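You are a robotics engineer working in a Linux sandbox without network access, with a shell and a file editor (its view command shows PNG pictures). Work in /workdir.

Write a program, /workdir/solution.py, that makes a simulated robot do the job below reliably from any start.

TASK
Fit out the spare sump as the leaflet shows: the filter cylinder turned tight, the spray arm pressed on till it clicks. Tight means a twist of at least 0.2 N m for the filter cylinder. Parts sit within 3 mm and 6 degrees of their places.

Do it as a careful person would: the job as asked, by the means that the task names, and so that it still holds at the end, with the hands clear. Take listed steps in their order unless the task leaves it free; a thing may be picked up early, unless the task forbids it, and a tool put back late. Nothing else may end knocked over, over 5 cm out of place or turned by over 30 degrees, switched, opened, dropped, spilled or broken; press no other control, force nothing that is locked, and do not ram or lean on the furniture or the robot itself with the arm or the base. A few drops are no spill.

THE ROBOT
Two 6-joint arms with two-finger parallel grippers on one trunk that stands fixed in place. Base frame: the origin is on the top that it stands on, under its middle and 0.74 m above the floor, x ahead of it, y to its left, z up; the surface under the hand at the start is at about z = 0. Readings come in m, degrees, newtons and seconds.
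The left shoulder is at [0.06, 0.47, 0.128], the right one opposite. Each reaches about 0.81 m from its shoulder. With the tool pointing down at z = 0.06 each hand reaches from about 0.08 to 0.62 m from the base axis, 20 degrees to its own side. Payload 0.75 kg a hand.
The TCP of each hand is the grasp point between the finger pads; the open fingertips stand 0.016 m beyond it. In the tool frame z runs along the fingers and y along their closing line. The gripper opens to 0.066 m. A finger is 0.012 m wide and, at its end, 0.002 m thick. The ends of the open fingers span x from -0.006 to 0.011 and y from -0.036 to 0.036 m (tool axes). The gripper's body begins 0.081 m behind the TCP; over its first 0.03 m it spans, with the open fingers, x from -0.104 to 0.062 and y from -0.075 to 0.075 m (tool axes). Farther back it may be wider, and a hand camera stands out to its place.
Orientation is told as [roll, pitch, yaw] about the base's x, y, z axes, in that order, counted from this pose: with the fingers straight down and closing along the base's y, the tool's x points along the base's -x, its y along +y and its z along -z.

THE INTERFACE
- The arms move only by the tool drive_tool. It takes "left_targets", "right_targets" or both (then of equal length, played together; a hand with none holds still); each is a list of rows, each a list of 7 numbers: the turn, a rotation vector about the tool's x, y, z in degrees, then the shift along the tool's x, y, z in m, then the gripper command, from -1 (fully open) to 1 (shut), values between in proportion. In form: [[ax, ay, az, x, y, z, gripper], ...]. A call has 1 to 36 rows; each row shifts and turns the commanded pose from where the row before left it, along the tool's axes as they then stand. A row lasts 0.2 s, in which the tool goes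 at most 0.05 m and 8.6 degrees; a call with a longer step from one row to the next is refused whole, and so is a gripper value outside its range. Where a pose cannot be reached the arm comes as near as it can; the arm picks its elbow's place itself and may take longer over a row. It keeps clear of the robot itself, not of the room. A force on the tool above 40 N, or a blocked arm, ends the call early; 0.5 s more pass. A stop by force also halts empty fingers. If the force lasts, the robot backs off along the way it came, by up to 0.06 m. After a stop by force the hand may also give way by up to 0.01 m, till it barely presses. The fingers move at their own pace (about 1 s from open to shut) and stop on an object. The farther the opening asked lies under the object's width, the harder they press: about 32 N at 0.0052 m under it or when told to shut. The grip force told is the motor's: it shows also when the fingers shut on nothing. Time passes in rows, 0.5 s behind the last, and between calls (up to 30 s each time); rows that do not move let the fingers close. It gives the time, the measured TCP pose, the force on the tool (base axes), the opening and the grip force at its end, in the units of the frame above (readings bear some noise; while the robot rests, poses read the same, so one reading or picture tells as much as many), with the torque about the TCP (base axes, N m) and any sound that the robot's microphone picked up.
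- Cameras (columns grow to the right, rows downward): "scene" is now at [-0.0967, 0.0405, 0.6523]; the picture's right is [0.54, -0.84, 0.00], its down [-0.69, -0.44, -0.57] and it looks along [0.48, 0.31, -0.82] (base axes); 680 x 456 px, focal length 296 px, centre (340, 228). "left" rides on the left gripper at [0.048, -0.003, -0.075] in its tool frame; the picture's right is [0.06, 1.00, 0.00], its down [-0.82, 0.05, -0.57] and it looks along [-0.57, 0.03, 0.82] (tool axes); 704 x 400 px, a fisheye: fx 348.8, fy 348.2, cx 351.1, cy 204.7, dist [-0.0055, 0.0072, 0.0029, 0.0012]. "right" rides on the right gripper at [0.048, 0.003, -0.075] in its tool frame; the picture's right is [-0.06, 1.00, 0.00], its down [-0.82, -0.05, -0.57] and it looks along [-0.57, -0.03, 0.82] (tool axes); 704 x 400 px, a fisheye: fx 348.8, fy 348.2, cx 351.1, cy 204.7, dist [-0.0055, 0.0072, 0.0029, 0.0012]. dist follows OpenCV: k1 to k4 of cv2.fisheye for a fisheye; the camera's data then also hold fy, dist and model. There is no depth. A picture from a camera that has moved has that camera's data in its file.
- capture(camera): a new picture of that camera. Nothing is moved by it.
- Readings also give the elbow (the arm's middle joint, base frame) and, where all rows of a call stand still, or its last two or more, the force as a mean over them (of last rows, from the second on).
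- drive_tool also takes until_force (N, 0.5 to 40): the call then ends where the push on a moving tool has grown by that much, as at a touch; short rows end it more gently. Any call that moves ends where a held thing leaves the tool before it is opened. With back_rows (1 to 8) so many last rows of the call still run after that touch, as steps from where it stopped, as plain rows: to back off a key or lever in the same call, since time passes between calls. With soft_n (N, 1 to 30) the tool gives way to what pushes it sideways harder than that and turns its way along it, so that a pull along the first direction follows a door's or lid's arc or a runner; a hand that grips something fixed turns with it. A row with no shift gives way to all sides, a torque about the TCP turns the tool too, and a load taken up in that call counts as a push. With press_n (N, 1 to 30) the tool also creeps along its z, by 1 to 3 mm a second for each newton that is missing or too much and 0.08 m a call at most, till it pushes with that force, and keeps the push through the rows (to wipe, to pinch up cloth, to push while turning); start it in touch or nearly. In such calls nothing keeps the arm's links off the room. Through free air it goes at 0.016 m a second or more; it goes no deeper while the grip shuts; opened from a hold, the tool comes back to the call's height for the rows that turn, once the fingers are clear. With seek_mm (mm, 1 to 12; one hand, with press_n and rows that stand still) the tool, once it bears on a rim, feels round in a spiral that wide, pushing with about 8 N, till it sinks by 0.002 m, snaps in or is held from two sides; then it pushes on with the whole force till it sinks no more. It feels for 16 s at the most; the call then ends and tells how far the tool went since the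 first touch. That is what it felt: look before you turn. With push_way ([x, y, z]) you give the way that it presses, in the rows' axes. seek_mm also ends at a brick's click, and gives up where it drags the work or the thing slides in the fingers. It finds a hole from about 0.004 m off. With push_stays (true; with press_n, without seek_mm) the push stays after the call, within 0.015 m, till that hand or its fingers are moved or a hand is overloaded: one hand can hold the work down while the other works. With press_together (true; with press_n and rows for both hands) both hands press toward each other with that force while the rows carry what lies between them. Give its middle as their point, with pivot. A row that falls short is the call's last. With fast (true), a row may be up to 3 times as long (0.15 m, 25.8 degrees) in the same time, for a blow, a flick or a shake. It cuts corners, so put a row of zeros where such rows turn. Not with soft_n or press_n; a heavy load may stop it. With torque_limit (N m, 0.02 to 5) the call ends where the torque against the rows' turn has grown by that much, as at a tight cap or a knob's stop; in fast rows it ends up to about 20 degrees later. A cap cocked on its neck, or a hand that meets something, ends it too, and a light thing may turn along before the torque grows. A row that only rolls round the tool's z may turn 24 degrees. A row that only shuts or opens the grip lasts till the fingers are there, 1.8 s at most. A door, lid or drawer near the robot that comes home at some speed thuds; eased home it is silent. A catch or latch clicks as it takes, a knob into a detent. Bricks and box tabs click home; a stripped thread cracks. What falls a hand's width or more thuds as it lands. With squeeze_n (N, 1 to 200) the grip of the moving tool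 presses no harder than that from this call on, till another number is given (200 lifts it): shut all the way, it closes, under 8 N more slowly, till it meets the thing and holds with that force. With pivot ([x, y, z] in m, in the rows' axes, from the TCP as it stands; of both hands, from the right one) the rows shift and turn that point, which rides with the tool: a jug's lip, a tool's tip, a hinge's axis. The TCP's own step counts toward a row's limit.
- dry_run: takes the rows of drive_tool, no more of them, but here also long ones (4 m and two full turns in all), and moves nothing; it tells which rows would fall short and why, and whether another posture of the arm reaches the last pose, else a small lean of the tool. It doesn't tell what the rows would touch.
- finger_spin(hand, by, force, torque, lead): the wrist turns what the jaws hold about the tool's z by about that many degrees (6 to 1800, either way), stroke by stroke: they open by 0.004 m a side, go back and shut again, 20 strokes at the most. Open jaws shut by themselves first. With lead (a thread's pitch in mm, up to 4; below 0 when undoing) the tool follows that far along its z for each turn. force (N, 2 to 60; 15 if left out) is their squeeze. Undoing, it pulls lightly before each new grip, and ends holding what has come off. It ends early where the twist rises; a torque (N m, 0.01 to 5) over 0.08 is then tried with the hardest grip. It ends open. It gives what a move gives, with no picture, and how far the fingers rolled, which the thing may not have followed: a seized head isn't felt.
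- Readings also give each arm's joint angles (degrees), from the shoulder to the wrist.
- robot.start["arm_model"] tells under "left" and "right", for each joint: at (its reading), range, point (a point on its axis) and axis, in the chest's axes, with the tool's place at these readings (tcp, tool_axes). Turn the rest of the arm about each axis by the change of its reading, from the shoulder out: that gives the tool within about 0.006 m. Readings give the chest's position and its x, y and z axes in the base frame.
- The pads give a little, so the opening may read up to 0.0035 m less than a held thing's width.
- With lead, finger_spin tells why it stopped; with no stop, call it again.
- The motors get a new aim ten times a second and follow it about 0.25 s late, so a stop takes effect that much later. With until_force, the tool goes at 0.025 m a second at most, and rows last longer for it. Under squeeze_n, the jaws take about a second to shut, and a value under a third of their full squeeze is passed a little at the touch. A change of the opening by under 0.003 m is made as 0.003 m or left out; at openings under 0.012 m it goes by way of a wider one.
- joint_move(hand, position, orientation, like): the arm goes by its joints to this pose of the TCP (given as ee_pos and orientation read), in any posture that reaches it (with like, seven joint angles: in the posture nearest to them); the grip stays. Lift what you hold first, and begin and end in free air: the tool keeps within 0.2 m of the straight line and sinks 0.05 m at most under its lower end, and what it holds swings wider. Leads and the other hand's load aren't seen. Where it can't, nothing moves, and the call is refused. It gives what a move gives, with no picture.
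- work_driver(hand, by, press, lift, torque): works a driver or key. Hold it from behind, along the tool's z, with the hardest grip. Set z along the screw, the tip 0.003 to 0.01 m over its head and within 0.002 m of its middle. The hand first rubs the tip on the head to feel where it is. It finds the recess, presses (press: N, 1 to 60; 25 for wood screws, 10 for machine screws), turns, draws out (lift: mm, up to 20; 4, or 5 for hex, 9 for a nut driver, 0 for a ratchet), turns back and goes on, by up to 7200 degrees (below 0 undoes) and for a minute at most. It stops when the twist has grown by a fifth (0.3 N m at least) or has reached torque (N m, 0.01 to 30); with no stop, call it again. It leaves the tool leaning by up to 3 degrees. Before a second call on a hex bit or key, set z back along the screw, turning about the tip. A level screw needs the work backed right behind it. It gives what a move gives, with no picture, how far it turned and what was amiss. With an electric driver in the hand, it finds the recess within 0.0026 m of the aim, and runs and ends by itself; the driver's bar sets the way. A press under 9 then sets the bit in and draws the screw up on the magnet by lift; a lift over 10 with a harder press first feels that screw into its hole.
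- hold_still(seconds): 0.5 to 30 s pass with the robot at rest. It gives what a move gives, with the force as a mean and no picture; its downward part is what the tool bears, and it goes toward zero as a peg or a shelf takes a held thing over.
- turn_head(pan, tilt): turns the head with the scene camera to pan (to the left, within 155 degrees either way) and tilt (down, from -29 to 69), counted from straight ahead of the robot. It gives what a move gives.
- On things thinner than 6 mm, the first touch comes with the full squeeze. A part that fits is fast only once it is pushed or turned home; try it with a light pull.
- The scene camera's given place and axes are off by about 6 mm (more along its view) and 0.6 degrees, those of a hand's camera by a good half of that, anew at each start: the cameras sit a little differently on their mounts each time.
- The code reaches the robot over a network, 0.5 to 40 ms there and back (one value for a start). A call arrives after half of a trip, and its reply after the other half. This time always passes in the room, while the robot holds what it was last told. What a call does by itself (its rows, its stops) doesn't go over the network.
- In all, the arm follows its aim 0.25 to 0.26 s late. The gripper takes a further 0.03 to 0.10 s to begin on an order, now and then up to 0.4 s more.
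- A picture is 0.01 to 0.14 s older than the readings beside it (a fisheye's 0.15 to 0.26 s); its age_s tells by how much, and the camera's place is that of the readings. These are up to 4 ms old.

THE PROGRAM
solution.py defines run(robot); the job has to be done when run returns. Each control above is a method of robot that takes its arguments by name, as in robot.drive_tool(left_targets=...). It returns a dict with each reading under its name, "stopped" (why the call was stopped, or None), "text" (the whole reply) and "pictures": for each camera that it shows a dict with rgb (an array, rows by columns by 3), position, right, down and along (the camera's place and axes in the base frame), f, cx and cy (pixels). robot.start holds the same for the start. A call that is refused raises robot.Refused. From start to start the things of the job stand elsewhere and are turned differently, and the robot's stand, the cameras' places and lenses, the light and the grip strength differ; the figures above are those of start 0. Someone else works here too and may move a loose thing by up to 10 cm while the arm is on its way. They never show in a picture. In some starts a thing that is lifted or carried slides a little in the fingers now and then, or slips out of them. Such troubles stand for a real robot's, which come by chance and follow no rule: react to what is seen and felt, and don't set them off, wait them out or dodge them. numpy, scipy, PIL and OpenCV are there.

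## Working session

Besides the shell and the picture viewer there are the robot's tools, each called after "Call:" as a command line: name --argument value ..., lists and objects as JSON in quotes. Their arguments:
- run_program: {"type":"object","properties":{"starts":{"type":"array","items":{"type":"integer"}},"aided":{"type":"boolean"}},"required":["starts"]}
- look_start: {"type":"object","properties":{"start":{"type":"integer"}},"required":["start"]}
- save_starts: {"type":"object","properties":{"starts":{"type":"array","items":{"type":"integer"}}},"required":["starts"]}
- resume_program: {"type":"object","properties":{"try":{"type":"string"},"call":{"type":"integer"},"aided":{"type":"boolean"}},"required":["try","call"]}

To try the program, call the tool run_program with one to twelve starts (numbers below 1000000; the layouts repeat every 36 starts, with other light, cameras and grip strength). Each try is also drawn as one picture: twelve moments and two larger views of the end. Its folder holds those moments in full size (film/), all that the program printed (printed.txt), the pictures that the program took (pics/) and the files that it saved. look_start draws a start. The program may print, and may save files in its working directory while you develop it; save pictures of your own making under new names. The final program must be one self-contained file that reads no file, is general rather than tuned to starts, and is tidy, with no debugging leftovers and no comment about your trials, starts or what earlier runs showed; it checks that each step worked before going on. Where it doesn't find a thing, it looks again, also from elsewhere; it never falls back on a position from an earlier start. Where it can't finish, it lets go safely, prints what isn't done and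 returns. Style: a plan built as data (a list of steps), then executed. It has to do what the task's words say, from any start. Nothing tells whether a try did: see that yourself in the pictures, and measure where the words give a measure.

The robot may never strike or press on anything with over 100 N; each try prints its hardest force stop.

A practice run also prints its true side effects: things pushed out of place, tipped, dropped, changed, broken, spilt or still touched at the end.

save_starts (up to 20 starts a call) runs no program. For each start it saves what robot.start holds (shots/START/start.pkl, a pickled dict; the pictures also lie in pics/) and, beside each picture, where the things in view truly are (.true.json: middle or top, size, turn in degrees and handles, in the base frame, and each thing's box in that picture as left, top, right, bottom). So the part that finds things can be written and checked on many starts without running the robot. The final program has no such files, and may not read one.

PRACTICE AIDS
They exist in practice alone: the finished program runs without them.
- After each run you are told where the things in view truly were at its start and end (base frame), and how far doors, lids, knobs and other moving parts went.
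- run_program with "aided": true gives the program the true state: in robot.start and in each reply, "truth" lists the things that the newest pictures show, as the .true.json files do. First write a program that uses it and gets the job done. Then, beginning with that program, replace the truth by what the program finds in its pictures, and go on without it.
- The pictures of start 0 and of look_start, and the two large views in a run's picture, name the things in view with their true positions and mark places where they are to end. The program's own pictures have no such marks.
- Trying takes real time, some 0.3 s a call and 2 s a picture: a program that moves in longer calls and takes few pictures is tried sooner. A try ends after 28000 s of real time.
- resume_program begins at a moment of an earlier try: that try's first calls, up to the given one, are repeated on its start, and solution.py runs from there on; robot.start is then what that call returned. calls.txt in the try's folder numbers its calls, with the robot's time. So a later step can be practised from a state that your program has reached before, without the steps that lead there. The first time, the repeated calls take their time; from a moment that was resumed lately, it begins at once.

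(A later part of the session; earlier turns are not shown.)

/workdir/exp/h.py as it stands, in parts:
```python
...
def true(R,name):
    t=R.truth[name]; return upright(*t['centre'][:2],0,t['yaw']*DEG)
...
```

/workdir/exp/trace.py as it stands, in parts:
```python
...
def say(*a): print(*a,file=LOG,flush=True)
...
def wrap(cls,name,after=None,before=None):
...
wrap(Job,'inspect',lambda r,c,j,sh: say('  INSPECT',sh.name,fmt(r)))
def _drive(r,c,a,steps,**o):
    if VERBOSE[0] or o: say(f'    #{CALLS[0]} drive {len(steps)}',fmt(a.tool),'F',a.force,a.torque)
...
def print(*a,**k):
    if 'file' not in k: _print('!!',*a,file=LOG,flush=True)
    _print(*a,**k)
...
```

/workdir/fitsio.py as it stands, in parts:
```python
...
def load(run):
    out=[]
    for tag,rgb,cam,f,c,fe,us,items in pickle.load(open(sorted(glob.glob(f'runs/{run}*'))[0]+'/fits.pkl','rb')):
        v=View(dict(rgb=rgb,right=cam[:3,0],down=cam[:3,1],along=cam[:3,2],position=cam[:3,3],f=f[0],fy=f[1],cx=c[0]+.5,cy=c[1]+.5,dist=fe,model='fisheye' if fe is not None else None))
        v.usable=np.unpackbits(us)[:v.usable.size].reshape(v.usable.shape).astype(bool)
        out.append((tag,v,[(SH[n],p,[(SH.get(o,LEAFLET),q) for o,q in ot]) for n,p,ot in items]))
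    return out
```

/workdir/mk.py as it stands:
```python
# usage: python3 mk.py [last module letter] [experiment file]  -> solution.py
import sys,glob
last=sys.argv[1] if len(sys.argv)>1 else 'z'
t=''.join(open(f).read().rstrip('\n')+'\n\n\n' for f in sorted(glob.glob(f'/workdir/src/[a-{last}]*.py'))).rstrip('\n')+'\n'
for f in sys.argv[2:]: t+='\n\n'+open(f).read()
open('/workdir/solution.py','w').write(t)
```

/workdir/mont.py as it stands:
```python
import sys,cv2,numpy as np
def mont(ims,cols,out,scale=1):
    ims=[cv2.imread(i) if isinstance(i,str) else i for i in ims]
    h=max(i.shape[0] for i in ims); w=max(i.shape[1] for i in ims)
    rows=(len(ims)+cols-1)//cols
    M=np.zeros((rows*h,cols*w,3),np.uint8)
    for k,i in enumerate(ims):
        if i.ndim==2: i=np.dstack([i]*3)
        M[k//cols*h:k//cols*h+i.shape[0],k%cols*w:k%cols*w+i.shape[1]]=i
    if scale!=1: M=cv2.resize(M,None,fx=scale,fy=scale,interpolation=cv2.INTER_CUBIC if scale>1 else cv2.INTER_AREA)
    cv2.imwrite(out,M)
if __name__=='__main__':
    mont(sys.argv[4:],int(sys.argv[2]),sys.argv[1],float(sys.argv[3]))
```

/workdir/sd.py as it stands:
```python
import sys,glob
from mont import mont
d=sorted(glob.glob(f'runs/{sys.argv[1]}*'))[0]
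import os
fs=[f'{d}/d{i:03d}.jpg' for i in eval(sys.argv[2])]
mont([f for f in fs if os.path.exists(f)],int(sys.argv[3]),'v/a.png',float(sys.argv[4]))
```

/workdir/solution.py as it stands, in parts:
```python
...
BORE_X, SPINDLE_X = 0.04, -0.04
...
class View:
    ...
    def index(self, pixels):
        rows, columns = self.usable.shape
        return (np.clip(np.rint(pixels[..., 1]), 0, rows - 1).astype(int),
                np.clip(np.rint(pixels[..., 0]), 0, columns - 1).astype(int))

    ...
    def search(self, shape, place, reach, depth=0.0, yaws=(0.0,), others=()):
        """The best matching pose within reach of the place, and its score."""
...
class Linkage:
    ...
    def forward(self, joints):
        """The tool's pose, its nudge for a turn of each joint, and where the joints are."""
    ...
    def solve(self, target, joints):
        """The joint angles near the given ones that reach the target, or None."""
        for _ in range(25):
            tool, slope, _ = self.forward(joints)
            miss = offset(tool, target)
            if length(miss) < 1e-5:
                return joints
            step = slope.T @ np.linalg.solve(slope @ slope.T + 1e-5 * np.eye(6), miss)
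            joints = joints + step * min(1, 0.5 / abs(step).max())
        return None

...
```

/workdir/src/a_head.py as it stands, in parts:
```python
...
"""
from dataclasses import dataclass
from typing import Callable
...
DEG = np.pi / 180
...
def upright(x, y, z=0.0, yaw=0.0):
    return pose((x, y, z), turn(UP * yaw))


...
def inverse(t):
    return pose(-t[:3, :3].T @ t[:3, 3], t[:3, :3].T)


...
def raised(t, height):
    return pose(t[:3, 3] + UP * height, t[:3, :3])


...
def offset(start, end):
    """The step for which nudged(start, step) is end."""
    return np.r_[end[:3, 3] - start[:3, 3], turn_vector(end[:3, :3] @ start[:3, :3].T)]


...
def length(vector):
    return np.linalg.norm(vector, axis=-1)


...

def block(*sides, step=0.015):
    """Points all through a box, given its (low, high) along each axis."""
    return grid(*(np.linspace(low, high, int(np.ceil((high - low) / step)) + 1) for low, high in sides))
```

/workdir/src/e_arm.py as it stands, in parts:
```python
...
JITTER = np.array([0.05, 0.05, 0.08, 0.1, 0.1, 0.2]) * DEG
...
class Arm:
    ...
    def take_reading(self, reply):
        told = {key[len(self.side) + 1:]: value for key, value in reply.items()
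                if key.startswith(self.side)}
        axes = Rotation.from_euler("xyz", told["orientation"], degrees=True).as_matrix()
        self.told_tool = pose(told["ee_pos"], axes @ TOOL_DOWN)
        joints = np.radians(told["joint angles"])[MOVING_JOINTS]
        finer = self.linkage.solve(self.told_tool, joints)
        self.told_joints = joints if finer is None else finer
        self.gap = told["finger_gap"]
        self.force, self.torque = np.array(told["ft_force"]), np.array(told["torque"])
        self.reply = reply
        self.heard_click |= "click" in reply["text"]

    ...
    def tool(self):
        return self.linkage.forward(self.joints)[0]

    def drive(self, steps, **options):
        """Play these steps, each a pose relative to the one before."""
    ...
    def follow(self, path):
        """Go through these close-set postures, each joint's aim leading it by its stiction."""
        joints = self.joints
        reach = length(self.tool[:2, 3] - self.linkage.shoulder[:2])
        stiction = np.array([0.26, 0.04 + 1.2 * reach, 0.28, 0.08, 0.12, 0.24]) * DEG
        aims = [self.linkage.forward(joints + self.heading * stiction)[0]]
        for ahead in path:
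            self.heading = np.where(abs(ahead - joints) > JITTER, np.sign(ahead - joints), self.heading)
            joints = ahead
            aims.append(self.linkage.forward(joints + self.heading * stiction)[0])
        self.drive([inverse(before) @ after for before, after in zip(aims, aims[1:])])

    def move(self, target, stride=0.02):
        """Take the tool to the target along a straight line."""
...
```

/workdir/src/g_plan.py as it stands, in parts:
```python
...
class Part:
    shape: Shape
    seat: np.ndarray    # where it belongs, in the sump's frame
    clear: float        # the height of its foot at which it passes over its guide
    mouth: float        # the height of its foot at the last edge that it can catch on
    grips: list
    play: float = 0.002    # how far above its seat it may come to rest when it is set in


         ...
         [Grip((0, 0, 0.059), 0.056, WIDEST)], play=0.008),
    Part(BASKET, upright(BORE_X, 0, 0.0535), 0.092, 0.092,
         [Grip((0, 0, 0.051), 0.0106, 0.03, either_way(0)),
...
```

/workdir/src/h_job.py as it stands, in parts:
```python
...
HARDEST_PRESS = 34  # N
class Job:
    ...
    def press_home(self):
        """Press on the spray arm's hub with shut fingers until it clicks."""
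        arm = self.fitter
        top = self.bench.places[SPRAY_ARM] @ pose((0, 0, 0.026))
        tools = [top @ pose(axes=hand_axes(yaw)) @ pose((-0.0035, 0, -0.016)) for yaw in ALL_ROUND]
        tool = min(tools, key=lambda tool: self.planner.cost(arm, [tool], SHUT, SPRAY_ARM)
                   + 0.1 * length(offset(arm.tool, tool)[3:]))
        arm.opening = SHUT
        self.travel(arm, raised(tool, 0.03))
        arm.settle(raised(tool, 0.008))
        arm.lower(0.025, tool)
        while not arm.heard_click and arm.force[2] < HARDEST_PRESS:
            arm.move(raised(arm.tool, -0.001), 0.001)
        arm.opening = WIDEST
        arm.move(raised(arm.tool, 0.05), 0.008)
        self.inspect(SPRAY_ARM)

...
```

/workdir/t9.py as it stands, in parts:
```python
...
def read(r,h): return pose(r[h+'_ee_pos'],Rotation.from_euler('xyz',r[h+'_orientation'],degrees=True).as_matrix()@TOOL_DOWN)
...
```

View /workdir/runs/019_start2/film.png

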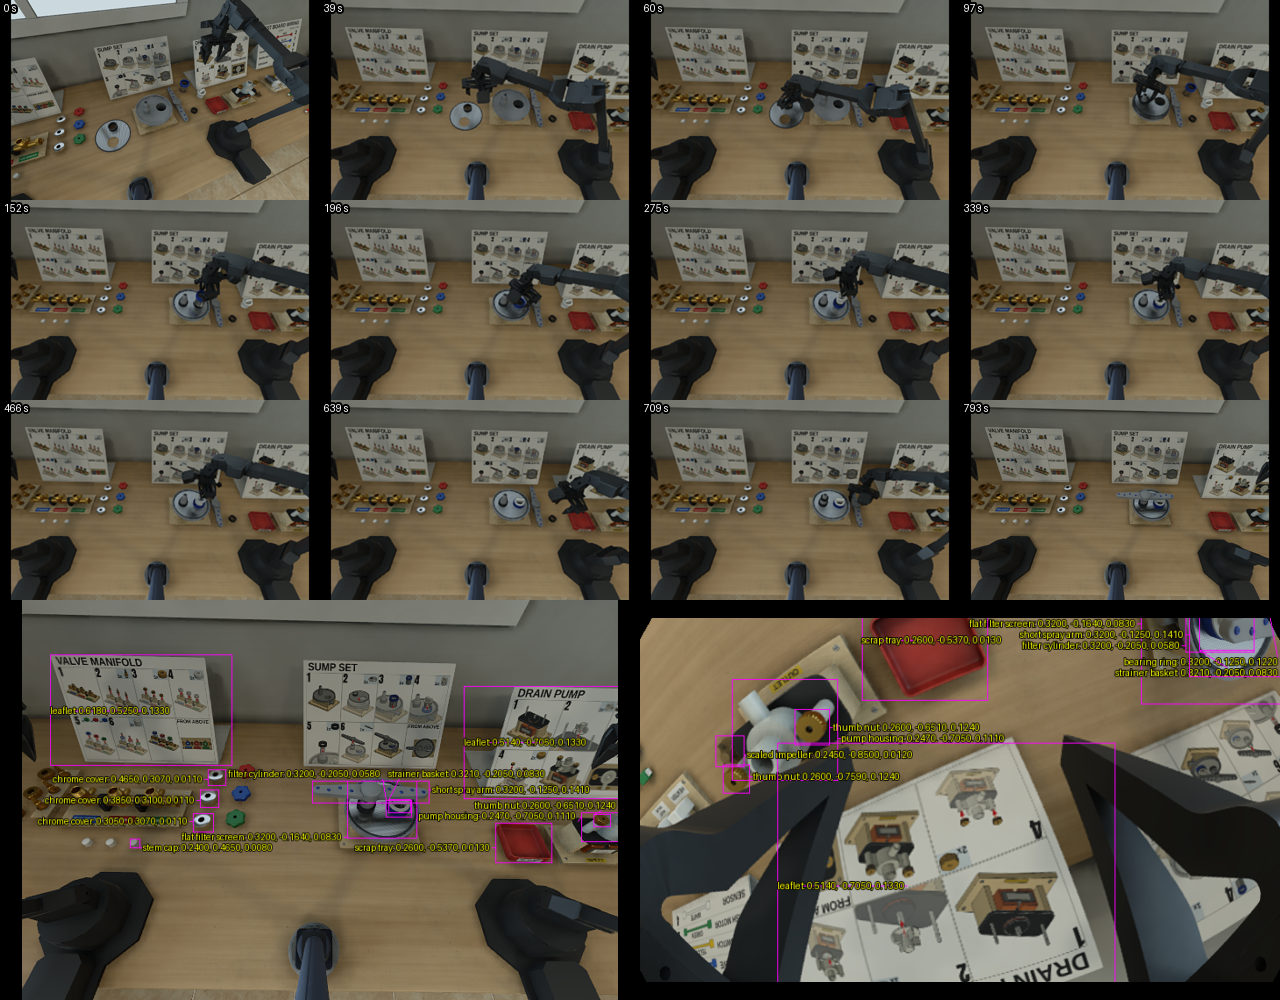

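```bash
cd /workdir && awk '/== #569/{f=1} f' runs/019_start2/log.txt | grep -v "^      ->" | cut -c1-200 | head -70; awk '/tighten/{f=1} /fit strainer/{f=0} f' runs/019_start2/log.txt | grep -v "^      ->" | cut -c1-200 | tail -32
```

```text
== #569 40s set_in
  #569 route right n61 to [ 302. -116.  189.] worst 0.1
    d68 #573 pray arm 0.75 n75 [ 0.  -0.  -0.   0.4  0.1 -0.2]  T([0.311, -0.127, 0.17], 91.0, 2)
    d69 #573 pray arm 0.75 n75 [ 0.  -0.  -0.   0.4  0.1 -0.2]  T([0.311, -0.127, 0.17], 91.0, 2)
    load slide [0.  0.  0.  0.3 0.3 0.2] gap 0.0483
    d70 #573 sump 1.00 n25 [ 0.4  1.  -0.1  0.2 -0.   0. ] 
    d71 #576 pray arm 0.75 n77 [-0.  -0.1 -0.1  0.4  0.2 -0.2]  T([0.32, -0.124, 0.171], 89.0, 1)
    d72 #576 pray arm 0.75 n77 [-0.  -0.1 -0.1  0.4  0.2 -0.2]  T([0.32, -0.124, 0.171], 89.0, 1)
    load slide [-0.1 -0.   0.1  0.3  0.3  0.1] gap 0.0483
    d73 #576 sump 1.00 n28 [ 0.3  0.4 -0.1  0.1 -0.   0. ] 
   #585 settle(8) [-0.5  0.2 -1.6 -0.5  0.3  0.2]
   #587 lower 6 from 166.0 False [ 301.7 -114.8  159.1] z[-1.2 -5.5] yaw71.5 F [3.5 4.8 0.2] [-0.7  0.7] foot 140.4  T([0.319, -0.124, 0.155], 90.0, 1)
   #593 lower 25 from 159.1 True [ 302.2 -115.4  146.6] z[-0.9 -4.9] yaw71.4 F [0.4 1.5 7.1]  foot 127.9  T([0.32, -0.124, 0.142], 89.0, 0)
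   #595 open 0.060300000000000006 0.0604 F [0.7 0.8 0.2] [-0.04  0.03  0.03] [ 302.8 -115.4  146.6] z[-0.7 -4.8] yaw71.4
    d74 #598 sump 1.00 n62 [ 0.   0.8 -0.   0.2  0.1  0. ] 
    d75 #598 pray arm 0.66 n87 [ 0.1  1.3  0.1 -0.   0.2 -0.7]  T([0.32, -0.124, 0.143], 89.0, 0)
  INSPECT spray arm [-40.8  -0.1 128. ] z[-0.1  0.1] yaw179.4
== #598 41s press_home
  #598 route right n2 to [ 302. -118.  200.] worst 0.0
    #599 drive 2 [ 301.6 -116.3  200.2] z[0.6 0.4] yaw77.0 F [3.2 5.1 0.9] [-0.08 -0.02 -0.05]
    #600 drive 3 [ 303.8 -118.2  180.6] z[-0.2 -0.1] yaw76.6 F [-0.6  0.4  1.7] [-0.07 -0.04 -0.03]
    #601 drive 1 [ 301.7 -118.   175.9] z[-0.3 -0. ] yaw76.9 F [3.4 4.7 0.9] [-0.04  0.   -0.03]
    #602 drive 1 [ 301.9 -118.4  177.4] z[0.1 0. ] yaw76.5 F [ 1.2  0.5 -1.6] [0.05 0.01 0.06]
   #602 settle(3) [ 0.  -0.4 -0.6  0.  -0.1 -0.3]
    #603 drive 3 [ 302.6 -117.7  175.4] z[ 0.3 -0. ] yaw76.4 F [ 1.3 -0.2  2.1] [-0.06  0.07 -0.01]
    #604 drive 3 [ 301.6 -118.   171.1] z[ 0.1 -0.1] yaw76.6 F [0.3 1.  0.8] [-0.04 -0.03 -0.02]
    #605 drive 3 [ 301.8 -118.   170.6] z[0.1 0. ] yaw76.7 F [ 0.9 -0.1 11.1] [-0.09  0.06 -0.08]
   #605 lower 25 from 177.4 True [ 301.8 -118.   170.6] z[0.1 0. ] yaw76.7 F [ 0.9 -0.1 11.1] [-0.  -0.1]  
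    #606 drive 2 [ 301.8 -118.   170.6] z[-0.   0.1] yaw77.0 F [-1.2 -1.6 11.6] [-0.14  0.09 -0.12]
    #607 drive 2 [ 301.7 -118.1  170.6] z[0.2 0.4] yaw76.9 F [-1.1 -0.2 11.4] [-0.11  0.07 -0.04]
    #608 drive 2 [ 301.7 -118.1  170.6] z[0.2 0.4] yaw77.0 F [-0.7 -0.9 12.2] [-0.14  0.1  -0.06]
    #609 drive 2 [ 301.8 -118.1  170.6] z[0.2 0.5] yaw77.0 F [-2.2 -2.  12.8] [-0.18  0.1  -0.03]
    #610 drive 2 [ 301.8 -118.1  170.6] z[0.2 0.5] yaw77.0 F [-1.7 -2.4 14.5] [-0.14  0.12 -0.02]
    #611 drive 2 [ 301.8 -118.1  170.6] z[0.2 0.6] yaw77.0 F [-2.5 -2.4 14.8] [-0.2   0.13  0.  ]
    #612 drive 2 [ 301.8 -118.2  170.5] z[0.4 0.6] yaw77.0 F [-2.5 -4.2 16.4] [-0.17  0.14 -0.09]
    #613 drive 2 [ 301.8 -118.2  170.5] z[0.4 0.7] yaw77.0 F [-2.6 -2.9 17.3] [-0.18  0.15  0.  ]
    #614 drive 2 [ 301.8 -118.2  170.5] z[0.4 0.8] yaw77.0 F [-3.1 -4.5 17.8] [-0.23  0.15 -0.08]
    #615 drive 2 [ 301.8 -118.2  170.4] z[0.4 0.8] yaw77.0 F [-4.4 -4.8 17.2] [-0.14  0.14 -0.04]
    #616 drive 2 [ 301.8 -118.2  170.4] z[0.4 0.9] yaw77.0 F [-3.8 -4.9 20.2] [-0.25  0.2  -0.03]
    #617 drive 2 [ 301.8 -118.3  170.4] z[0.6 1. ] yaw77.0 F [-4.7 -4.7 20.7] [-0.24  0.19 -0.03]
  #618 None ['heard: snap']
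    #618 drive 2 [ 301.7 -118.5  169.5] z[0.6 1. ] yaw76.9 F [-4.2 -5.5 20.8] [-0.19  0.24 -0.02]
    #619 drive 2 [ 301.7 -118.6  169.5] z[0.6 1.1] yaw76.9 F [-3.5 -6.  22.2] [-0.23  0.2  -0.07]
    #620 drive 2 [ 301.7 -118.6  169.5] z[0.6 1.1] yaw76.9 F [-3.9 -4.5 23.4] [-0.27  0.24 -0.04]
    #621 drive 2 [ 301.6 -118.7  169.5] z[0.7 1.2] yaw76.9 F [-4.6 -6.4 24.2] [-0.27  0.22 -0.03]
    #622 drive 2 [ 301.7 -118.6  169.5] z[0.7 1.2] yaw76.9 F [-6.9 -5.3 25.8] [-0.22  0.24 -0.04]
    #623 drive 2 [ 301.7 -118.6  169.5] z[0.7 1.2] yaw76.9 F [-5.3 -6.5 27.3] [-0.3   0.26 -0.05]
    #624 drive 2 [ 301.7 -118.6  169.5] z[0.8 1.3] yaw76.9 F [-5.1 -6.2 28.9] [-0.29  0.26 -0.03]
    #625 drive 2 [ 301.7 -118.6  169.5] z[0.8 1.3] yaw76.9 F [-4.3 -7.4 28.2] [-0.32  0.29 -0.05]
    #626 drive 2 [ 301.7 -118.6  169.5] z[0.8 1.4] yaw76.9 F [-6.5 -6.8 29.4] [-0.32  0.31 -0.03]
    #627 drive 2 [ 301.7 -118.8  169.5] z[0.9 1.5] yaw77.0 F [-7.4 -7.5 31.4] [-0.31  0.33 -0.08]
    #628 drive 2 [ 301.7 -118.8  169.5] z[0.9 1.6] yaw77.0 F [-7.  -8.3 33.7] [-0.35  0.32 -0.04]
    #629 drive 2 [ 301.7 -118.8  169.4] z[1.  1.7] yaw77.0 F [-7.1 -8.3 34.5] [-0.34  0.33 -0.04]
    #630 drive 7 [ 300.4 -118.8  194.7] z[-0.1  0.2] yaw77.1 F [-1.3 -2.3 -2.1] [ 0.02 -0.05  0.06]
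    d76 #632 sump 1.00 n65 [-0.4  0.6  0.1  0.1  0.1  0. ] 
    d77 #632 pray arm 0.62 n85 [-0.3  0.6 -1.2 -0.1  0.2 -0.5]  T([0.32, -0.125, 0.141], 89.0, 0)
  INSPECT spray arm [-40.3  -0.2 126.7] z[-0.2  0.1] yaw179.6
  #632 route right n29 to [ 260. -540.  300.] worst 0.0
!! The sump is fitted out.
    #133 drive 3 [ 305.9 -193.2   96. ] z[0.2 0.3] yaw-43.2 F [1.4 0.6 1.9] [-0.03  0.08  0.  ]
    #134 drive 1 [ 305.6 -193.6   93.6] z[-0.   0.1] yaw-43.2 F [1.1 0.3 0.7] [0.   0.05 0.02]
    #135 drive 1 [ 304.3 -195.1   91.8] z[-0.2 -0.2] yaw-43.3 F [ 2.7  1.9 -0.5] [0.02 0.06 0.05]
    #136 drive 1 [ 304.2 -195.    93.6] z[-0.  0.] yaw-43.4 F [-0.6  0.2 -1.4] [-0.03 -0.05  0.02]
    #137 drive 1 [ 305.  -194.1   94.6] z[0.1 0.2] yaw-43.2 F [-2.7 -3.  -0.1] [ 0.06  0.   -0.02]
   #137 settle(4) [ 0.   0.   1.   0.1 -0.1  0. ]
    #138 drive 3 [ 305.1 -194.1   94.6] z[0.1 0.2] yaw-43.2 F [-2.8 -2.1 -0.2] [ 0.02  0.09 -0.09]
   #138 open 0.0 0.0578 F [-2.8 -2.1 -0.2] [ 0.02  0.09 -0.09] [ 305.1 -194.1   94.6] z[0.1 0.2] yaw-43.2
    #139 drive 35 [ 306.3 -194.1   93. ] z[ 0.2 -0.3] yaw-147.3 F [-1.5 -3.8  0.4] [-0.06 -0.24  0.13]
    #139 drive 0 [ 306.3 -194.1   93. ] z[ 0.2 -0.3] yaw-147.3 F [-1.5 -3.8  0.4] [-0.06 -0.24  0.13]
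    #140 drive 3 [ 306.8 -193.1   93.1] z[0.2 0. ] yaw-147.8 F [ 0.4 -1.1 -0.9] [-0.07  0.    0.06]
   #140 open 0.066 0.0661 F [ 0.4 -1.1 -0.9] [-0.07  0.    0.06] [ 306.8 -193.1   93.1] z[0.2 0. ] yaw-147.8
    #141 drive 19 [ 306.7 -191.8   93. ] z[0.3 0.3] yaw-44.3 F [1.3 0.4 0.4] [ 0.01  0.   -0.03]
    #142 drive 1 [ 303.4 -194.7   92.6] z[-0.1  0.3] yaw-42.9 F [3.  3.5 0.1] [ 0.02 -0.02 -0.03]
    #143 drive 1 [ 304.6 -196.    92.1] z[ 0. -0.] yaw-43.4 F [-1.9 -1.8  0.1] [ 0.03 -0.01  0.02]
    #144 drive 1 [ 304.3 -195.9   91.2] z[-0.2 -0.1] yaw-43.5 F [-2.3 -3.7 -0.8] [ 0.01 -0.06  0.03]
    #145 drive 1 [ 304.5 -194.3   91.4] z[-0.  -0.1] yaw-43.4 F [-2.3 -3.5 -0.1] [-0.02  0.02 -0.04]
   #145 settle(4) [-0.5 -0.2 -0.7 -0.2  0.1 -0.1]
    #146 drive 3 [ 305.1 -193.6   91.5] z[-0.  -0.1] yaw-43.3 F [-3.4 -3.3  0.2] [ 0.13 -0.22 -0.06]
   #146 open 0.0 0.0562 F [-3.4 -3.3  0.2] [ 0.13 -0.22 -0.06] [ 305.1 -193.6   91.5] z[-0.  -0.1] yaw-43.3
  #147 stopped in row 19 (right hand): the torque grew by the amount asked; the commanded pose is now the measured one []
    #147 drive 35 [ 305.9 -193.6   90.7] z[ 0.1 -0.2] yaw-93.0 F [1.4 0.9 0.9] [ 0.1   0.26 -0.1 ]
    #148 drive 1 [ 305.9 -193.6   90.7] z[ 0.1 -0.1] yaw-93.6 F [ 0.8 -0.8  0.9] [0.1  0.33 0.13]
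    #149 drive 1 [ 305.9 -193.6   90.7] z[ 0.1 -0.2] yaw-94.6 F [ 1.6 -1.2  1.1] [0.25 0.72 0.33]
    #150 drive 1 [ 305.9 -193.7   90.7] z[ 0.1 -0.2] yaw-95.4 F [2.1 0.  2.4] [0.19 1.   0.69]
    #151 drive 1 [ 305.9 -193.7   90.7] z[ 0.1 -0.2] yaw-95.4 F [1.2 0.1 1.8] [-0.02  0.71  0.19]
    #152 drive 3 [ 305.3 -193.4   90.8] z[-0.  -0.1] yaw-95.5 F [-0.4 -1.1 -0.7] [ 0.02 -0.07 -0.03]
   #152 open 0.066 0.0661 F [-0.4 -1.1 -0.7] [ 0.02 -0.07 -0.03] [ 305.3 -193.4   90.8] z[-0.  -0.1] yaw-95.5
    #153 drive 8 [ 301.1 -193.2  147.9] z[-0.3 -0.4] yaw-94.9 F [-0.1 -0.4 -2. ] [ 0.01 -0.06  0.01]
    d28 #155 sump 0.99 n111 [ 0.4 -0.   0.2 -0.  -0.1 -0. ] 
    d29 #155 cylinder 0.80 n90 [ 0.5  0.5 -0.6  0.2  0.  -0. ]  T([0.32, -0.205, 0.058], -50.0, 0)
  INSPECT filter cylinder [39.5  0.2 23.2] z[0.2 0.1] yaw0.0
```

```bash
cd /workdir && ls runs; for d in runs/01[0-7]*; do echo $d; grep -hi "basket" $d/printed.txt $d/log.txt 2>/dev/null | grep -E "0\.0[78][0-9]" | tail -3 | cut -c1-260; done; python3 - <<'E'
import json
t=json.load(open('shots/2/pics/000_scene.true.json')) if __import__('os').path.exists('shots/2/pics/000_scene.true.json') else None
import glob
f=glob.glob('shots/2/pics/*scene*.true.json')[0]; t=json.load(open(f))
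for x in (t if isinstance(t,list) else t.get('things',t)):
    if any(k in str(x.get('name')) for k in ('basket','cylinder','ring','screen','arm','sump')): print(x)
E
```

```text
002_start1
004_start1
005_start1
006_start22
007_start1
007_start37
007_start73
008_start1
008_start22
009_start22
010_start2
011_start2
012_start2
013_start2
014_start2
015_start2
016_start2
017_start2
018_start2
019_start2
runs/010_start2
runs/011_start2
runs/012_start2
runs/013_start2
runs/014_start2
runs/015_start2
runs/016_start2
runs/017_start2
{'name': 'flat filter screen', 'centre': [0.289, 0.066, 0.011], 'size': [0.176, 0.176, 0.021], 'yaw': 171.0, 'tilt': 0, 'foot_top_z': [0.0, 0.021], 'box': [192, 272, 274, 347]}
{'name': 'bearing ring', 'centre': [0.275, -0.395, 0.006], 'size': [0.038, 0.038, 0.012], 'yaw': -15.0, 'tilt': 0, 'foot_top_z': [0.0, 0.012], 'box': [410, 244, 426, 259]}
{'name': 'strainer basket', 'centre': [0.365, -0.492, 0.028], 'size': [0.052, 0.052, 0.055], 'yaw': -73.0, 'tilt': 0, 'foot_top_z': [0.0, 0.055], 'box': [424, 201, 445, 224]}
{'name': 'short spray arm', 'centre': [0.36, -0.323, 0.013], 'size': [0.273, 0.05, 0.026], 'yaw': -1.0, 'tilt': 0, 'foot_top_z': [0.0, 0.026], 'box': [356, 198, 405, 278]}
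{'name': 'filter cylinder', 'centre': [0.45, -0.415, 0.034], 'size': [0.059, 0.059, 0.067], 'yaw': -75.0, 'tilt': 0, 'foot_top_z': [0.0, 0.067], 'box': [384, 181, 407, 211]}
```

```bash
cd /workdir && python3 sd.py 019 "[33,34,37,44,51,53,55,63]" 2 1.0
```

```text
(no output)
```

View /workdir/v/a.png

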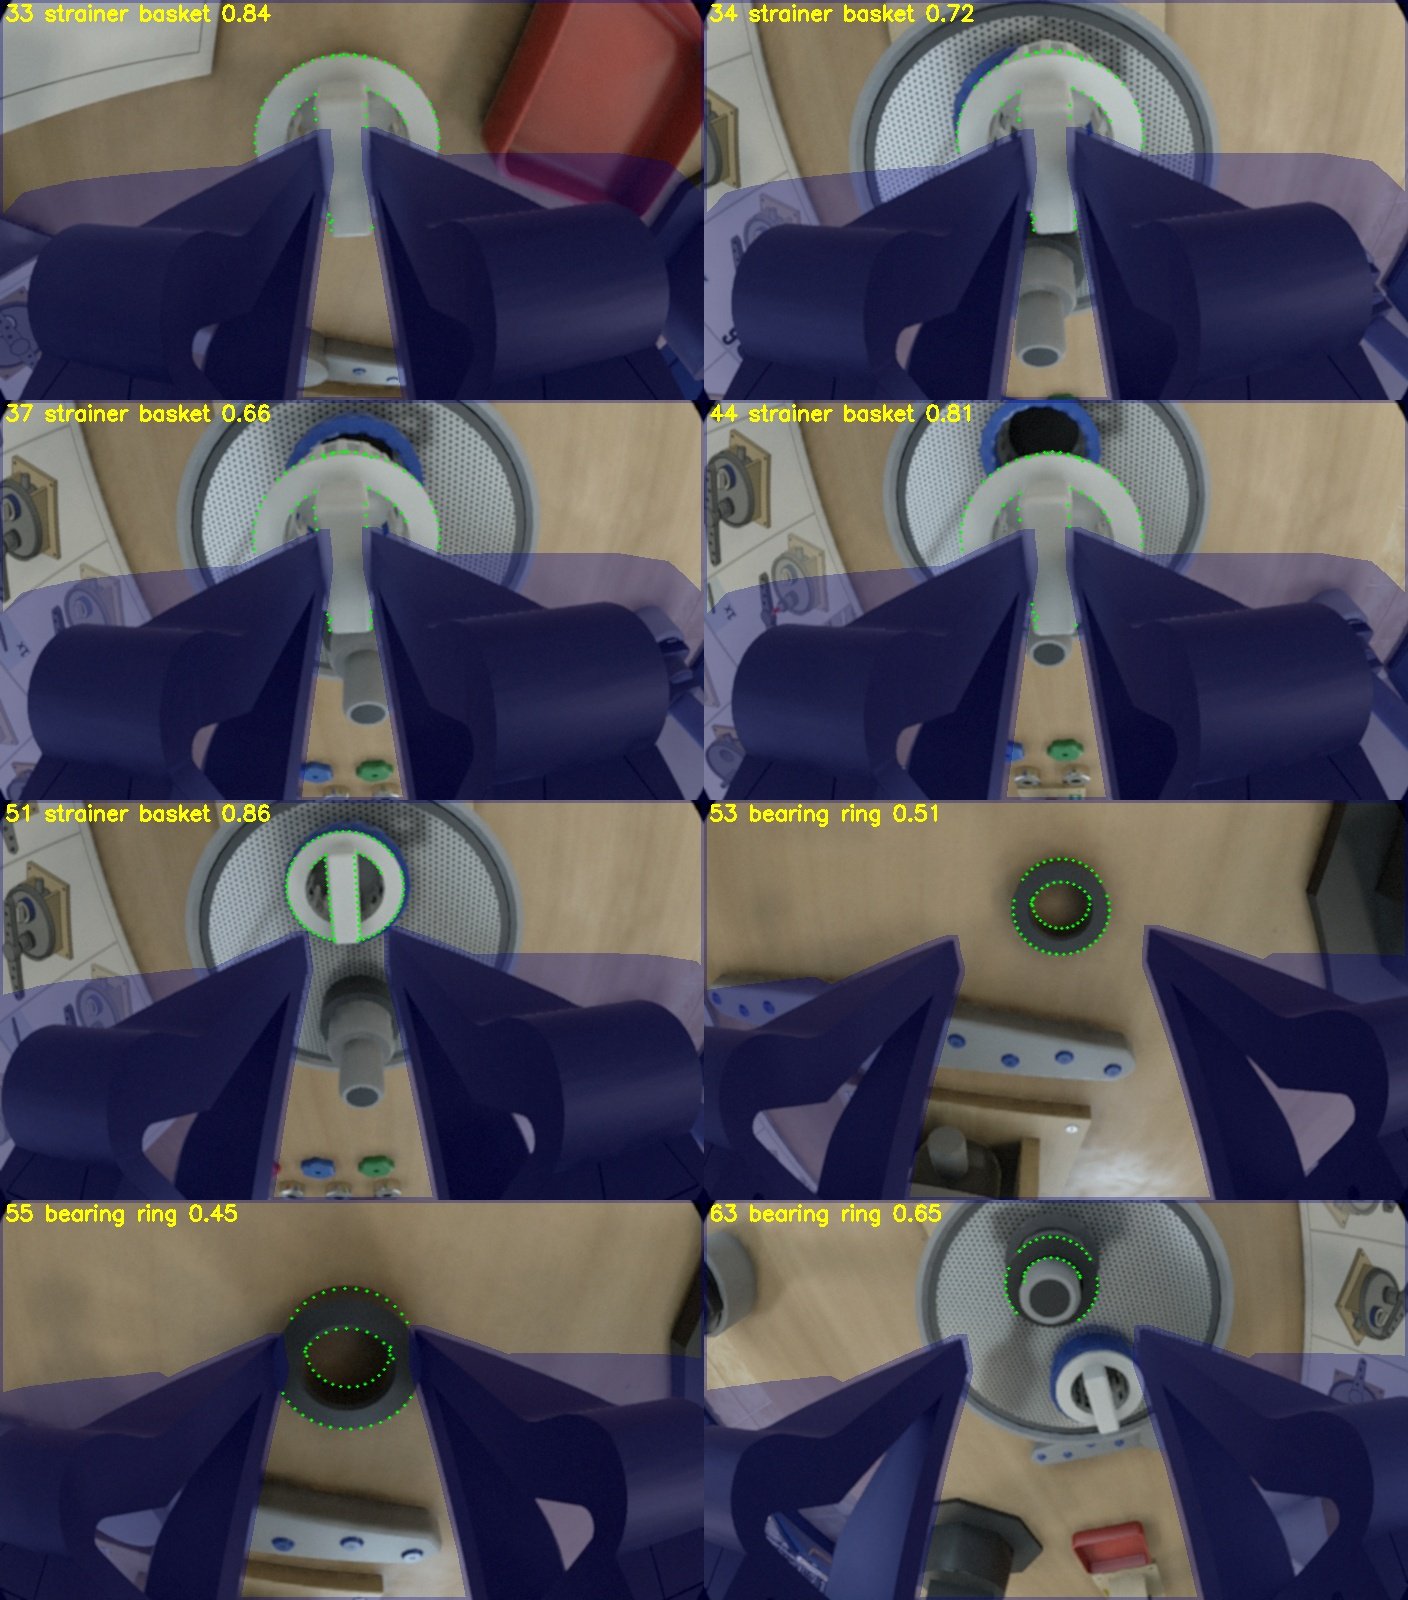

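```bash
cd /workdir && python3 - <<'E'
p='src/e_arm.py'; s=open(p).read()
old=s[s.index("        joints = self.joints\n        reach = length"):s.index("        self.drive([inverse(before) @ after")]
new='''        joints = self.joints
        reach = length(self.tool[:2, 3] - self.linkage.shoulder[:2])
        stiction = np.array([0.26, 0.04 + 1.2 * reach, 0.28, 0.08, 0.12, 0.24]) * DEG
        aims = []
        for ahead in (joints, *path):
            moving = abs(ahead - joints) > JITTER
            self.heading, joints = np.where(moving, np.sign(ahead - joints), self.heading), ahead
            aims.append(self.linkage.forward(joints - self.slack + self.heading * stiction)[0])
'''
s=s.replace(old,new)
s=s.replace('''self.heard_click |= "click" in reply["text"]''','''self.heard_click |= bool(re.search(r"heard:.*(snap|click)", reply["text"]))''')
open(p,'w').write(s)
p='src/a_head.py'; s=open(p).read()
s=s.replace("from dataclasses","import re\nfrom dataclasses").replace("\n\n\n\n\ndef block","\n\n\ndef block")
open(p,'w').write(s)
p='src/g_plan.py'; s=open(p).read()
s=s.replace("upright(BORE_X, 0, 0.0535), 0.092, 0.092,","upright(BORE_X, 0, 0.055), 0.092, 0.092,").replace("play: float = 0.002 ","play: float = 0.003 ")
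open(p,'w').write(s)
p='src/h_job.py'; s=open(p).read()
s=s.replace("""        while not arm.heard_click and arm.force[2] < HARDEST_PRESS:
            arm.move(raised(arm.tool, -0.001), 0.001)
""","""        for _ in range(25):
            if not arm.heard_click and arm.force[2] < HARDEST_PRESS:
                arm.move(raised(arm.tool, -0.002), 0.001)
""")
open(p,'w').write(s)
p='exp/trace.py'; s=open(p).read()
s=s.replace("def _drive(r,c,a,steps,**o):","wrap(Job,'travel',lambda r,c,j,a,g: say('     arrived',(offset(g,a.tool)*U).round(1)))\ndef _drive(r,c,a,steps,**o):")
open(p,'w').write(s)
E
python3 mk.py z exp/trace.py; python3 -c "import ast;ast.parse(open('solution.py').read())"
```

```text
(no output)
```

Call:
run_program --starts '[0,3,4,6,9,11]' --aided true

```text
start 0: the program ran to its end; ended at 237 s after 122 calls; force stops 0; side effects: none; picture: runs/020_start0/film.png
truly, at the start (base frame, m): flat filter screen middle [0.365, 0.446, 0.011], turned -46.0 degrees; bearing ring middle [0.476, 0.161, 0.006], turned 89.0 degrees; strainer basket middle [0.378, -0.022, 0.028], turned -45.0 degrees; short spray arm middle [0.37, 0.082, 0.013], turned 2.0 degrees; filter cylinder middle [0.479, -0.026, 0.034], turned 172.0 degrees; thumb nut middle [0.26, -0.251, 0.124], turned -90.0 degrees; scrap tray middle [0.26, -0.137, 0.013], turned -92.0 degrees; pump housing middle [0.246, -0.305, 0.111], turned -90.0 degrees; leaflet middle [0.619, 0.235, 0.133], turned -90.0 degrees; thumb nut middle [0.26, -0.359, 0.124], turned -90.0 degrees; leaflet middle [0.514, -0.305, 0.133], turned -90.0 degrees; green handwheel middle [0.32, 0.622, 0.008], turned -56.0 degrees; blue handwheel middle [0.406, 0.622, 0.008], turned -90.0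 degrees; red handwheel middle [0.492, 0.622, 0.008], turned -73.0 degrees
truly, at the end (base frame, m): flat filter screen middle [0.32, 0.234, 0.083], turned -90.0 degrees; bearing ring middle [0.476, 0.161, 0.006], turned 89.0 degrees; strainer basket middle [0.378, -0.022, 0.028], turned -45.0 degrees; short spray arm middle [0.37, 0.082, 0.013], turned 2.0 degrees; filter cylinder middle [0.479, -0.026, 0.034], turned 172.0 degrees; scrap tray middle [0.26, -0.137, 0.013], turned -92.0 degrees; thumb nut middle [0.26, -0.359, 0.124], turned -90.0 degrees; leaflet middle [0.514, -0.305, 0.133], turned -90.0 degrees; leaflet middle [0.619, 0.235, 0.133], turned -90.0 degrees; scaled impeller middle [0.245, -0.45, 0.012], turned -70.0 degrees; pump housing middle [0.246, -0.305, 0.111], turned -90.0 degrees; thumb nut middle [0.26, -0.251, 0.124], turned -90.0 degrees
Trouble as I try to set the filter cylinder into the bore: the filter cylinder isn't where it was.
Trouble as I try to set the filter cylinder into the bore: the filter cylinder isn't where it was.
Trouble as I try to set the filter cylinder into the bore: the filter cylinder isn't where it was.
Trouble as I try to set the filter cylinder into the bore: the filter cylinder isn't where it was.
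Trouble as I try to set the filter cylinder into the bore: the filter cylinder isn't where it was.
Not done: set the filter cylinder into the bore; turn the filter cylinder tight; set the strainer basket into the cylinder; put the bearing ring over the spindle; put the spray arm on the spindle; press the spray arm on till it clicks; take the hands clear.

start 3: the program ran to its end; ended at 409 s after 297 calls; force stops 0; side effects: none; picture: runs/020_start3/film.png
truly, at the start (base frame, m): flat filter screen middle [0.372, 0.447, 0.011], turned 175.0 degrees; bearing ring middle [0.355, -0.15, 0.006], turned -166.0 degrees; strainer basket middle [0.339, -0.016, 0.028], turned 159.0 degrees; short spray arm middle [0.322, 0.076, 0.013], turned 5.0 degrees; filter cylinder middle [0.428, -0.01, 0.034], turned -87.0 degrees; thumb nut middle [0.26, -0.251, 0.124], turned -90.0 degrees; scrap tray middle [0.26, -0.137, 0.013], turned -92.0 degrees; pump housing middle [0.246, -0.305, 0.111], turned -90.0 degrees; thumb nut middle [0.26, -0.359, 0.124], turned -90.0 degrees; leaflet middle [0.514, -0.305, 0.133], turned -90.0 degrees; leaflet middle [0.613, 0.209, 0.133], turned -90.0 degrees
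truly, at the end (base frame, m): flat filter screen middle [0.32, 0.236, 0.083], turned -90.0 degrees; bearing ring middle [0.355, -0.15, 0.006], turned -166.0 degrees; strainer basket middle [0.339, -0.016, 0.028], turned 159.0 degrees; short spray arm middle [0.322, 0.076, 0.013], turned 5.0 degrees; filter cylinder middle [0.122, 0.173, 0.028], turned 5.0 degrees; thumb nut middle [0.26, -0.359, 0.124], turned -90.0 degrees; scaled impeller middle [0.245, -0.45, 0.012], turned -70.0 degrees; pump housing middle [0.246, -0.305, 0.111], turned -90.0 degrees; green handwheel middle [0.32, 0.622, 0.008], turned -56.0 degrees; thumb nut middle [0.26, -0.251, 0.124], turned -90.0 degrees; leaflet middle [0.514, -0.305, 0.133], turned -90.0 degrees
Trouble as I try to set the filter cylinder into the bore: the filter cylinder doesn't go in.
Trouble as I try to set the filter cylinder into the bore: the filter cylinder isn't where it was.
Trouble as I try to set the filter cylinder into the bore: the filter cylinder isn't where it was.
Trouble as I try to set the filter cylinder into the bore: the filter cylinder isn't where it was.
Trouble as I try to set the filter cylinder into the bore: the filter cylinder is nowhere to be seen.
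Not done: set the filter cylinder into the bore; turn the filter cylinder tight; set the strainer basket into the cylinder; put the bearing ring over the spindle; put the spray arm on the spindle; press the spray arm on till it clicks; take the hands clear.

start 4: the program ran to its end; ended at 552 s after 366 calls; force stops 0; side effects: none; picture: runs/020_start4/film.png
truly, at the start (base frame, m): flat filter screen middle [0.23, 0.144, 0.011], turned 174.0 degrees; bearing ring middle [0.46, -0.205, 0.006], turned 108.0 degrees; strainer basket middle [0.368, -0.377, 0.028], turned 88.0 degrees; short spray arm middle [0.308, -0.285, 0.013], turned 3.0 degrees; filter cylinder middle [0.499, -0.323, 0.034], turned -93.0 degrees; thumb nut middle [0.26, -0.551, 0.124], turned -90.0 degrees; pump housing middle [0.246, -0.605, 0.111], turned -90.0 degrees; chrome cover middle [0.305, 0.407, 0.011], turned 90.0 degrees; chrome cover middle [0.385, 0.41, 0.011], turned 90.0 degrees; stem cap middle [0.24, 0.565, 0.008], turned 90.0 degrees; thumb nut middle [0.26, -0.659, 0.124], turned -90.0 degrees; scrap tray middle [0.26, -0.437, 0.013], turned -92.0 degrees; green handwheel middle [0.32, 0.322, 0.008], turned -56.0 degrees; chrome cover middle [0.465, 0.407, 0.011], turned 90.0 degrees; blue handwheel middle [0.406, 0.322, 0.008], turned -90.0 degrees; leaflet middle [0.514, -0.605, 0.133], turned -90.0 degrees
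truly, at the end (base frame, m): flat filter screen middle [0.32, -0.065, 0.083], turned -91.0 degrees; strainer basket middle [0.32, -0.105, 0.083], turned 90.0 degrees; short spray arm middle [0.32, -0.025, 0.141], turned -90.0 degrees; filter cylinder middle [0.32, -0.105, 0.058], turned -154.0 degrees; thumb nut middle [0.26, -0.551, 0.124], turned -90.0 degrees; pump housing middle [0.246, -0.605, 0.111], turned -90.0 degrees; thumb nut middle [0.26, -0.659, 0.124], turned -90.0 degrees; new impeller middle [0.26, -0.605, 0.099], turned -90.0 degrees; stem cap middle [0.24, 0.565, 0.008], turned 90.0 degrees; scrap tray middle [0.26, -0.437, 0.013], turned -92.0 degrees; chrome cover middle [0.305, 0.407, 0.011], turned 90.0 degrees; leaflet middle [0.514, -0.605, 0.133], turned -90.0 degrees; chrome cover middle [0.385, 0.41, 0.011], turned 90.0 degrees; scaled impeller middle [0.245, -0.75, 0.012], turned -70.0 degrees; green handwheel middle [0.32, 0.322, 0.008], turned -56.0 degrees; chrome cover middle [0.465, 0.407, 0.011], turned 90.0 degrees
Trouble as I try to lay the flat filter screen into the sump: the flat filter screen isn't where it was.
Trouble as I try to put the spray arm on the spindle: the spray arm slipped out of the fingers.
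The sump is fitted out.

start 6: the program ran to its end; ended at 118 s after 42 calls; force stops 0; side effects: none; picture: runs/020_start6/film.png
truly, at the start (base frame, m): flat filter screen middle [0.197, 0.176, 0.011], turned -86.0 degrees; bearing ring middle [0.519, -0.326, 0.006], turned 106.0 degrees; strainer basket middle [0.366, -0.386, 0.028], turned -108.0 degrees; short spray arm middle [0.29, -0.248, 0.013], turned 6.0 degrees; filter cylinder middle [0.449, -0.144, 0.034], turned 122.0 degrees; chrome cover middle [0.385, 0.41, 0.011], turned 90.0 degrees; thumb nut middle [0.26, -0.551, 0.124], turned -90.0 degrees; chrome cover middle [0.465, 0.407, 0.011], turned 90.0 degrees; chrome cover middle [0.305, 0.407, 0.011], turned 90.0 degrees; blue handwheel middle [0.406, 0.322, 0.008], turned -90.0 degrees; leaflet middle [0.514, -0.605, 0.133], turned -90.0 degrees; green handwheel middle [0.32, 0.322, 0.008], turned -56.0 degrees; scrap tray middle [0.26, -0.437, 0.013], turned -92.0 degrees; pump housing middle [0.246, -0.605, 0.111], turned -90.0 degrees; red handwheel middle [0.492, 0.322, 0.008], turned -73.0 degrees; stem cap middle [0.24, 0.565, 0.008], turned 90.0 degrees
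truly, at the end (base frame, m): flat filter screen middle [0.197, 0.176, 0.011], turned -86.0 degrees; bearing ring middle [0.519, -0.326, 0.006], turned 106.0 degrees; strainer basket middle [0.366, -0.386, 0.028], turned -108.0 degrees; short spray arm middle [0.29, -0.248, 0.013], turned 6.0 degrees; filter cylinder middle [0.449, -0.144, 0.034], turned 122.0 degrees; stem cap middle [0.24, 0.565, 0.008], turned 90.0 degrees; chrome cover middle [0.305, 0.407, 0.011], turned 90.0 degrees; chrome cover middle [0.385, 0.41, 0.011], turned 90.0 degrees; leaflet middle [0.613, -0.059, 0.133], turned -91.0 degrees; green handwheel middle [0.32, 0.322, 0.008], turned -56.0 degrees; chrome cover middle [0.465, 0.407, 0.011], turned 90.0 degrees; scrap tray middle [0.26, -0.437, 0.013], turned -92.0 degrees; blue handwheel middle [0.406, 0.322, 0.008], turned -90.0 degrees; leaflet middle [0.619, 0.625, 0.133], turned -90.0 degrees; red handwheel middle [0.492, 0.322, 0.008], turned -73.0 degrees
Trouble as I try to find the sump: the hand's camera doesn't show the sump.
Trouble as I try to find the sump: the hand's camera doesn't show the sump.
Trouble as I try to find the sump: the hand's camera doesn't show the sump.
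Trouble as I try to find the sump: the hand's camera doesn't show the sump.
Trouble as I try to find the sump: the hand's camera doesn't show the sump.
Not done: find the sump; lay the flat filter screen into the sump; set the filter cylinder into the bore; turn the filter cylinder tight; set the strainer basket into the cylinder; put the bearing ring over the spindle; put the spray arm on the spindle; press the spray arm on till it clicks; take the hands clear.

start 9: the program ran to its end; ended at 608 s after 437 calls; force stops 1, the hardest at 40 N; side effects: none; picture: runs/020_start9/film.png
truly, at the start (base frame, m): flat filter screen middle [0.343, 0.13, 0.011], turned -38.0 degrees; bearing ring middle [0.106, -0.219, 0.006], turned 105.0 degrees; strainer basket middle [0.448, -0.308, 0.028], turned 18.0 degrees; short spray arm middle [0.36, -0.223, 0.013], turned -1.0 degrees; filter cylinder middle [0.457, -0.138, 0.034], turned 61.0 degrees; thumb nut middle [0.26, -0.551, 0.124], turned -90.0 degrees; chrome cover middle [0.385, 0.41, 0.011], turned 90.0 degrees; chrome cover middle [0.465, 0.407, 0.011], turned 90.0 degrees; chrome cover middle [0.305, 0.407, 0.011], turned 90.0 degrees; scrap tray middle [0.26, -0.437, 0.013], turned -92.0 degrees; blue handwheel middle [0.406, 0.322, 0.008], turned -90.0 degrees; green handwheel middle [0.32, 0.322, 0.008], turned -56.0 degrees; red handwheel middle [0.492, 0.322, 0.008], turned -73.0 degrees; pump housing middle [0.246, -0.605, 0.111], turned -90.0 degrees; stem cap middle [0.24, 0.565, 0.008], turned 90.0 degrees; leaflet middle [0.618, 0.625, 0.133], turned -90.0 degrees
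truly, at the end (base frame, m): flat filter screen middle [0.32, -0.064, 0.083], turned -90.0 degrees; strainer basket middle [0.321, -0.104, 0.083], turned -92.0 degrees; short spray arm middle [0.32, -0.025, 0.141], turned -91.0 degrees; filter cylinder middle [0.32, -0.105, 0.058], turned -119.0 degrees; thumb nut middle [0.26, -0.551, 0.124], turned -90.0 degrees; pump housing middle [0.246, -0.605, 0.111], turned -90.0 degrees; thumb nut middle [0.26, -0.659, 0.124], turned -90.0 degrees; new impeller middle [0.26, -0.605, 0.099], turned -90.0 degrees; stem cap middle [0.24, 0.565, 0.008], turned 90.0 degrees; scrap tray middle [0.26, -0.437, 0.013], turned -92.0 degrees; chrome cover middle [0.305, 0.407, 0.011], turned 90.0 degrees; leaflet middle [0.514, -0.605, 0.133], turned -90.0 degrees; chrome cover middle [0.385, 0.41, 0.011], turned 90.0 degrees; scaled impeller middle [0.245, -0.75, 0.012], turned -70.0 degrees; green handwheel middle [0.32, 0.322, 0.008], turned -56.0 degrees; chrome cover middle [0.465, 0.407, 0.011], turned 90.0 degrees
Trouble as I try to lay the flat filter screen into the sump: the right arm was stopped: stopped in row 3 (right hand): the force on the tool passed its limit at 40 N (the readings are from after the stop); the commanded pose is now the measured one.
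The sump is fitted out.

start 11: the program ran to its end; ended at 80 s after 44 calls; force stops 0; side effects: none; picture: runs/020_start11/film.png
truly, at the start (base frame, m): flat filter screen middle [0.33, 0.088, 0.011], turned -62.0 degrees; bearing ring middle [0.258, -0.378, 0.006], turned 155.0 degrees; strainer basket middle [0.373, -0.367, 0.028], turned -52.0 degrees; short spray arm middle [0.271, -0.27, 0.013], turned -4.0 degrees; filter cylinder middle [0.499, -0.37, 0.034], turned -99.0 degrees; stem cap middle [0.24, 0.515, 0.008], turned 90.0 degrees; chrome cover middle [0.305, 0.357, 0.011], turned 90.0 degrees; chrome cover middle [0.385, 0.36, 0.011], turned 90.0 degrees; thumb nut middle [0.26, -0.601, 0.124], turned -90.0 degrees; chrome cover middle [0.465, 0.357, 0.011], turned 90.0 degrees; green handwheel middle [0.32, 0.272, 0.008], turned -56.0 degrees; blue handwheel middle [0.406, 0.272, 0.008], turned -90.0 degrees; scrap tray middle [0.26, -0.487, 0.013], turned -92.0 degrees; leaflet middle [0.618, 0.575, 0.133], turned -90.0 degrees; red handwheel middle [0.492, 0.272, 0.008], turned -73.0 degrees; pump housing middle [0.247, -0.655, 0.111], turned -90.0 degrees
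truly, at the end (base frame, m): flat filter screen middle [0.287, -0.087, 0.08], turned 9.0 degrees; bearing ring middle [0.258, -0.378, 0.006], turned 155.0 degrees; strainer basket middle [0.373, -0.367, 0.028], turned -52.0 degrees; short spray arm middle [0.271, -0.27, 0.013], turned -4.0 degrees; filter cylinder middle [0.499, -0.37, 0.034], turned -99.0 degrees; thumb nut middle [0.26, -0.601, 0.124], turned -90.0 degrees; pump housing middle [0.247, -0.655, 0.111], turned -90.0 degrees; thumb nut middle [0.26, -0.709, 0.124], turned -90.0 degrees; stem cap middle [0.24, 0.515, 0.008], turned 90.0 degrees; scrap tray middle [0.26, -0.487, 0.013], turned -92.0 degrees; chrome cover middle [0.305, 0.357, 0.011], turned 90.0 degrees; leaflet middle [0.514, -0.655, 0.133], turned -90.0 degrees; chrome cover middle [0.385, 0.36, 0.011], turned 90.0 degrees; scaled impeller middle [0.245, -0.8, 0.012], turned -70.0 degrees; chrome cover middle [0.465, 0.357, 0.011], turned 90.0 degrees; green handwheel middle [0.32, 0.272, 0.008], turned -56.0 degrees
Trouble as I try to lay the flat filter screen into the sump: the flat filter screen slipped out of the fingers.
Trouble as I try to lay the flat filter screen into the sump: neither hand can get at the flat filter screen.
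Trouble as I try to lay the flat filter screen into the sump: neither hand can get at the flat filter screen.
Trouble as I try to lay the flat filter screen into the sump: neither hand can get at the flat filter screen.
Trouble as I try to lay the flat filter screen into the sump: neither hand can get at the flat filter screen.
Not done: lay the flat filter screen into the sump; set the filter cylinder into the bore; turn the filter cylinder tight; set the strainer basket into the cylinder; put the bearing ring over the spindle; put the spray arm on the spindle; press the spray arm on till it clicks; take the hands clear.
```

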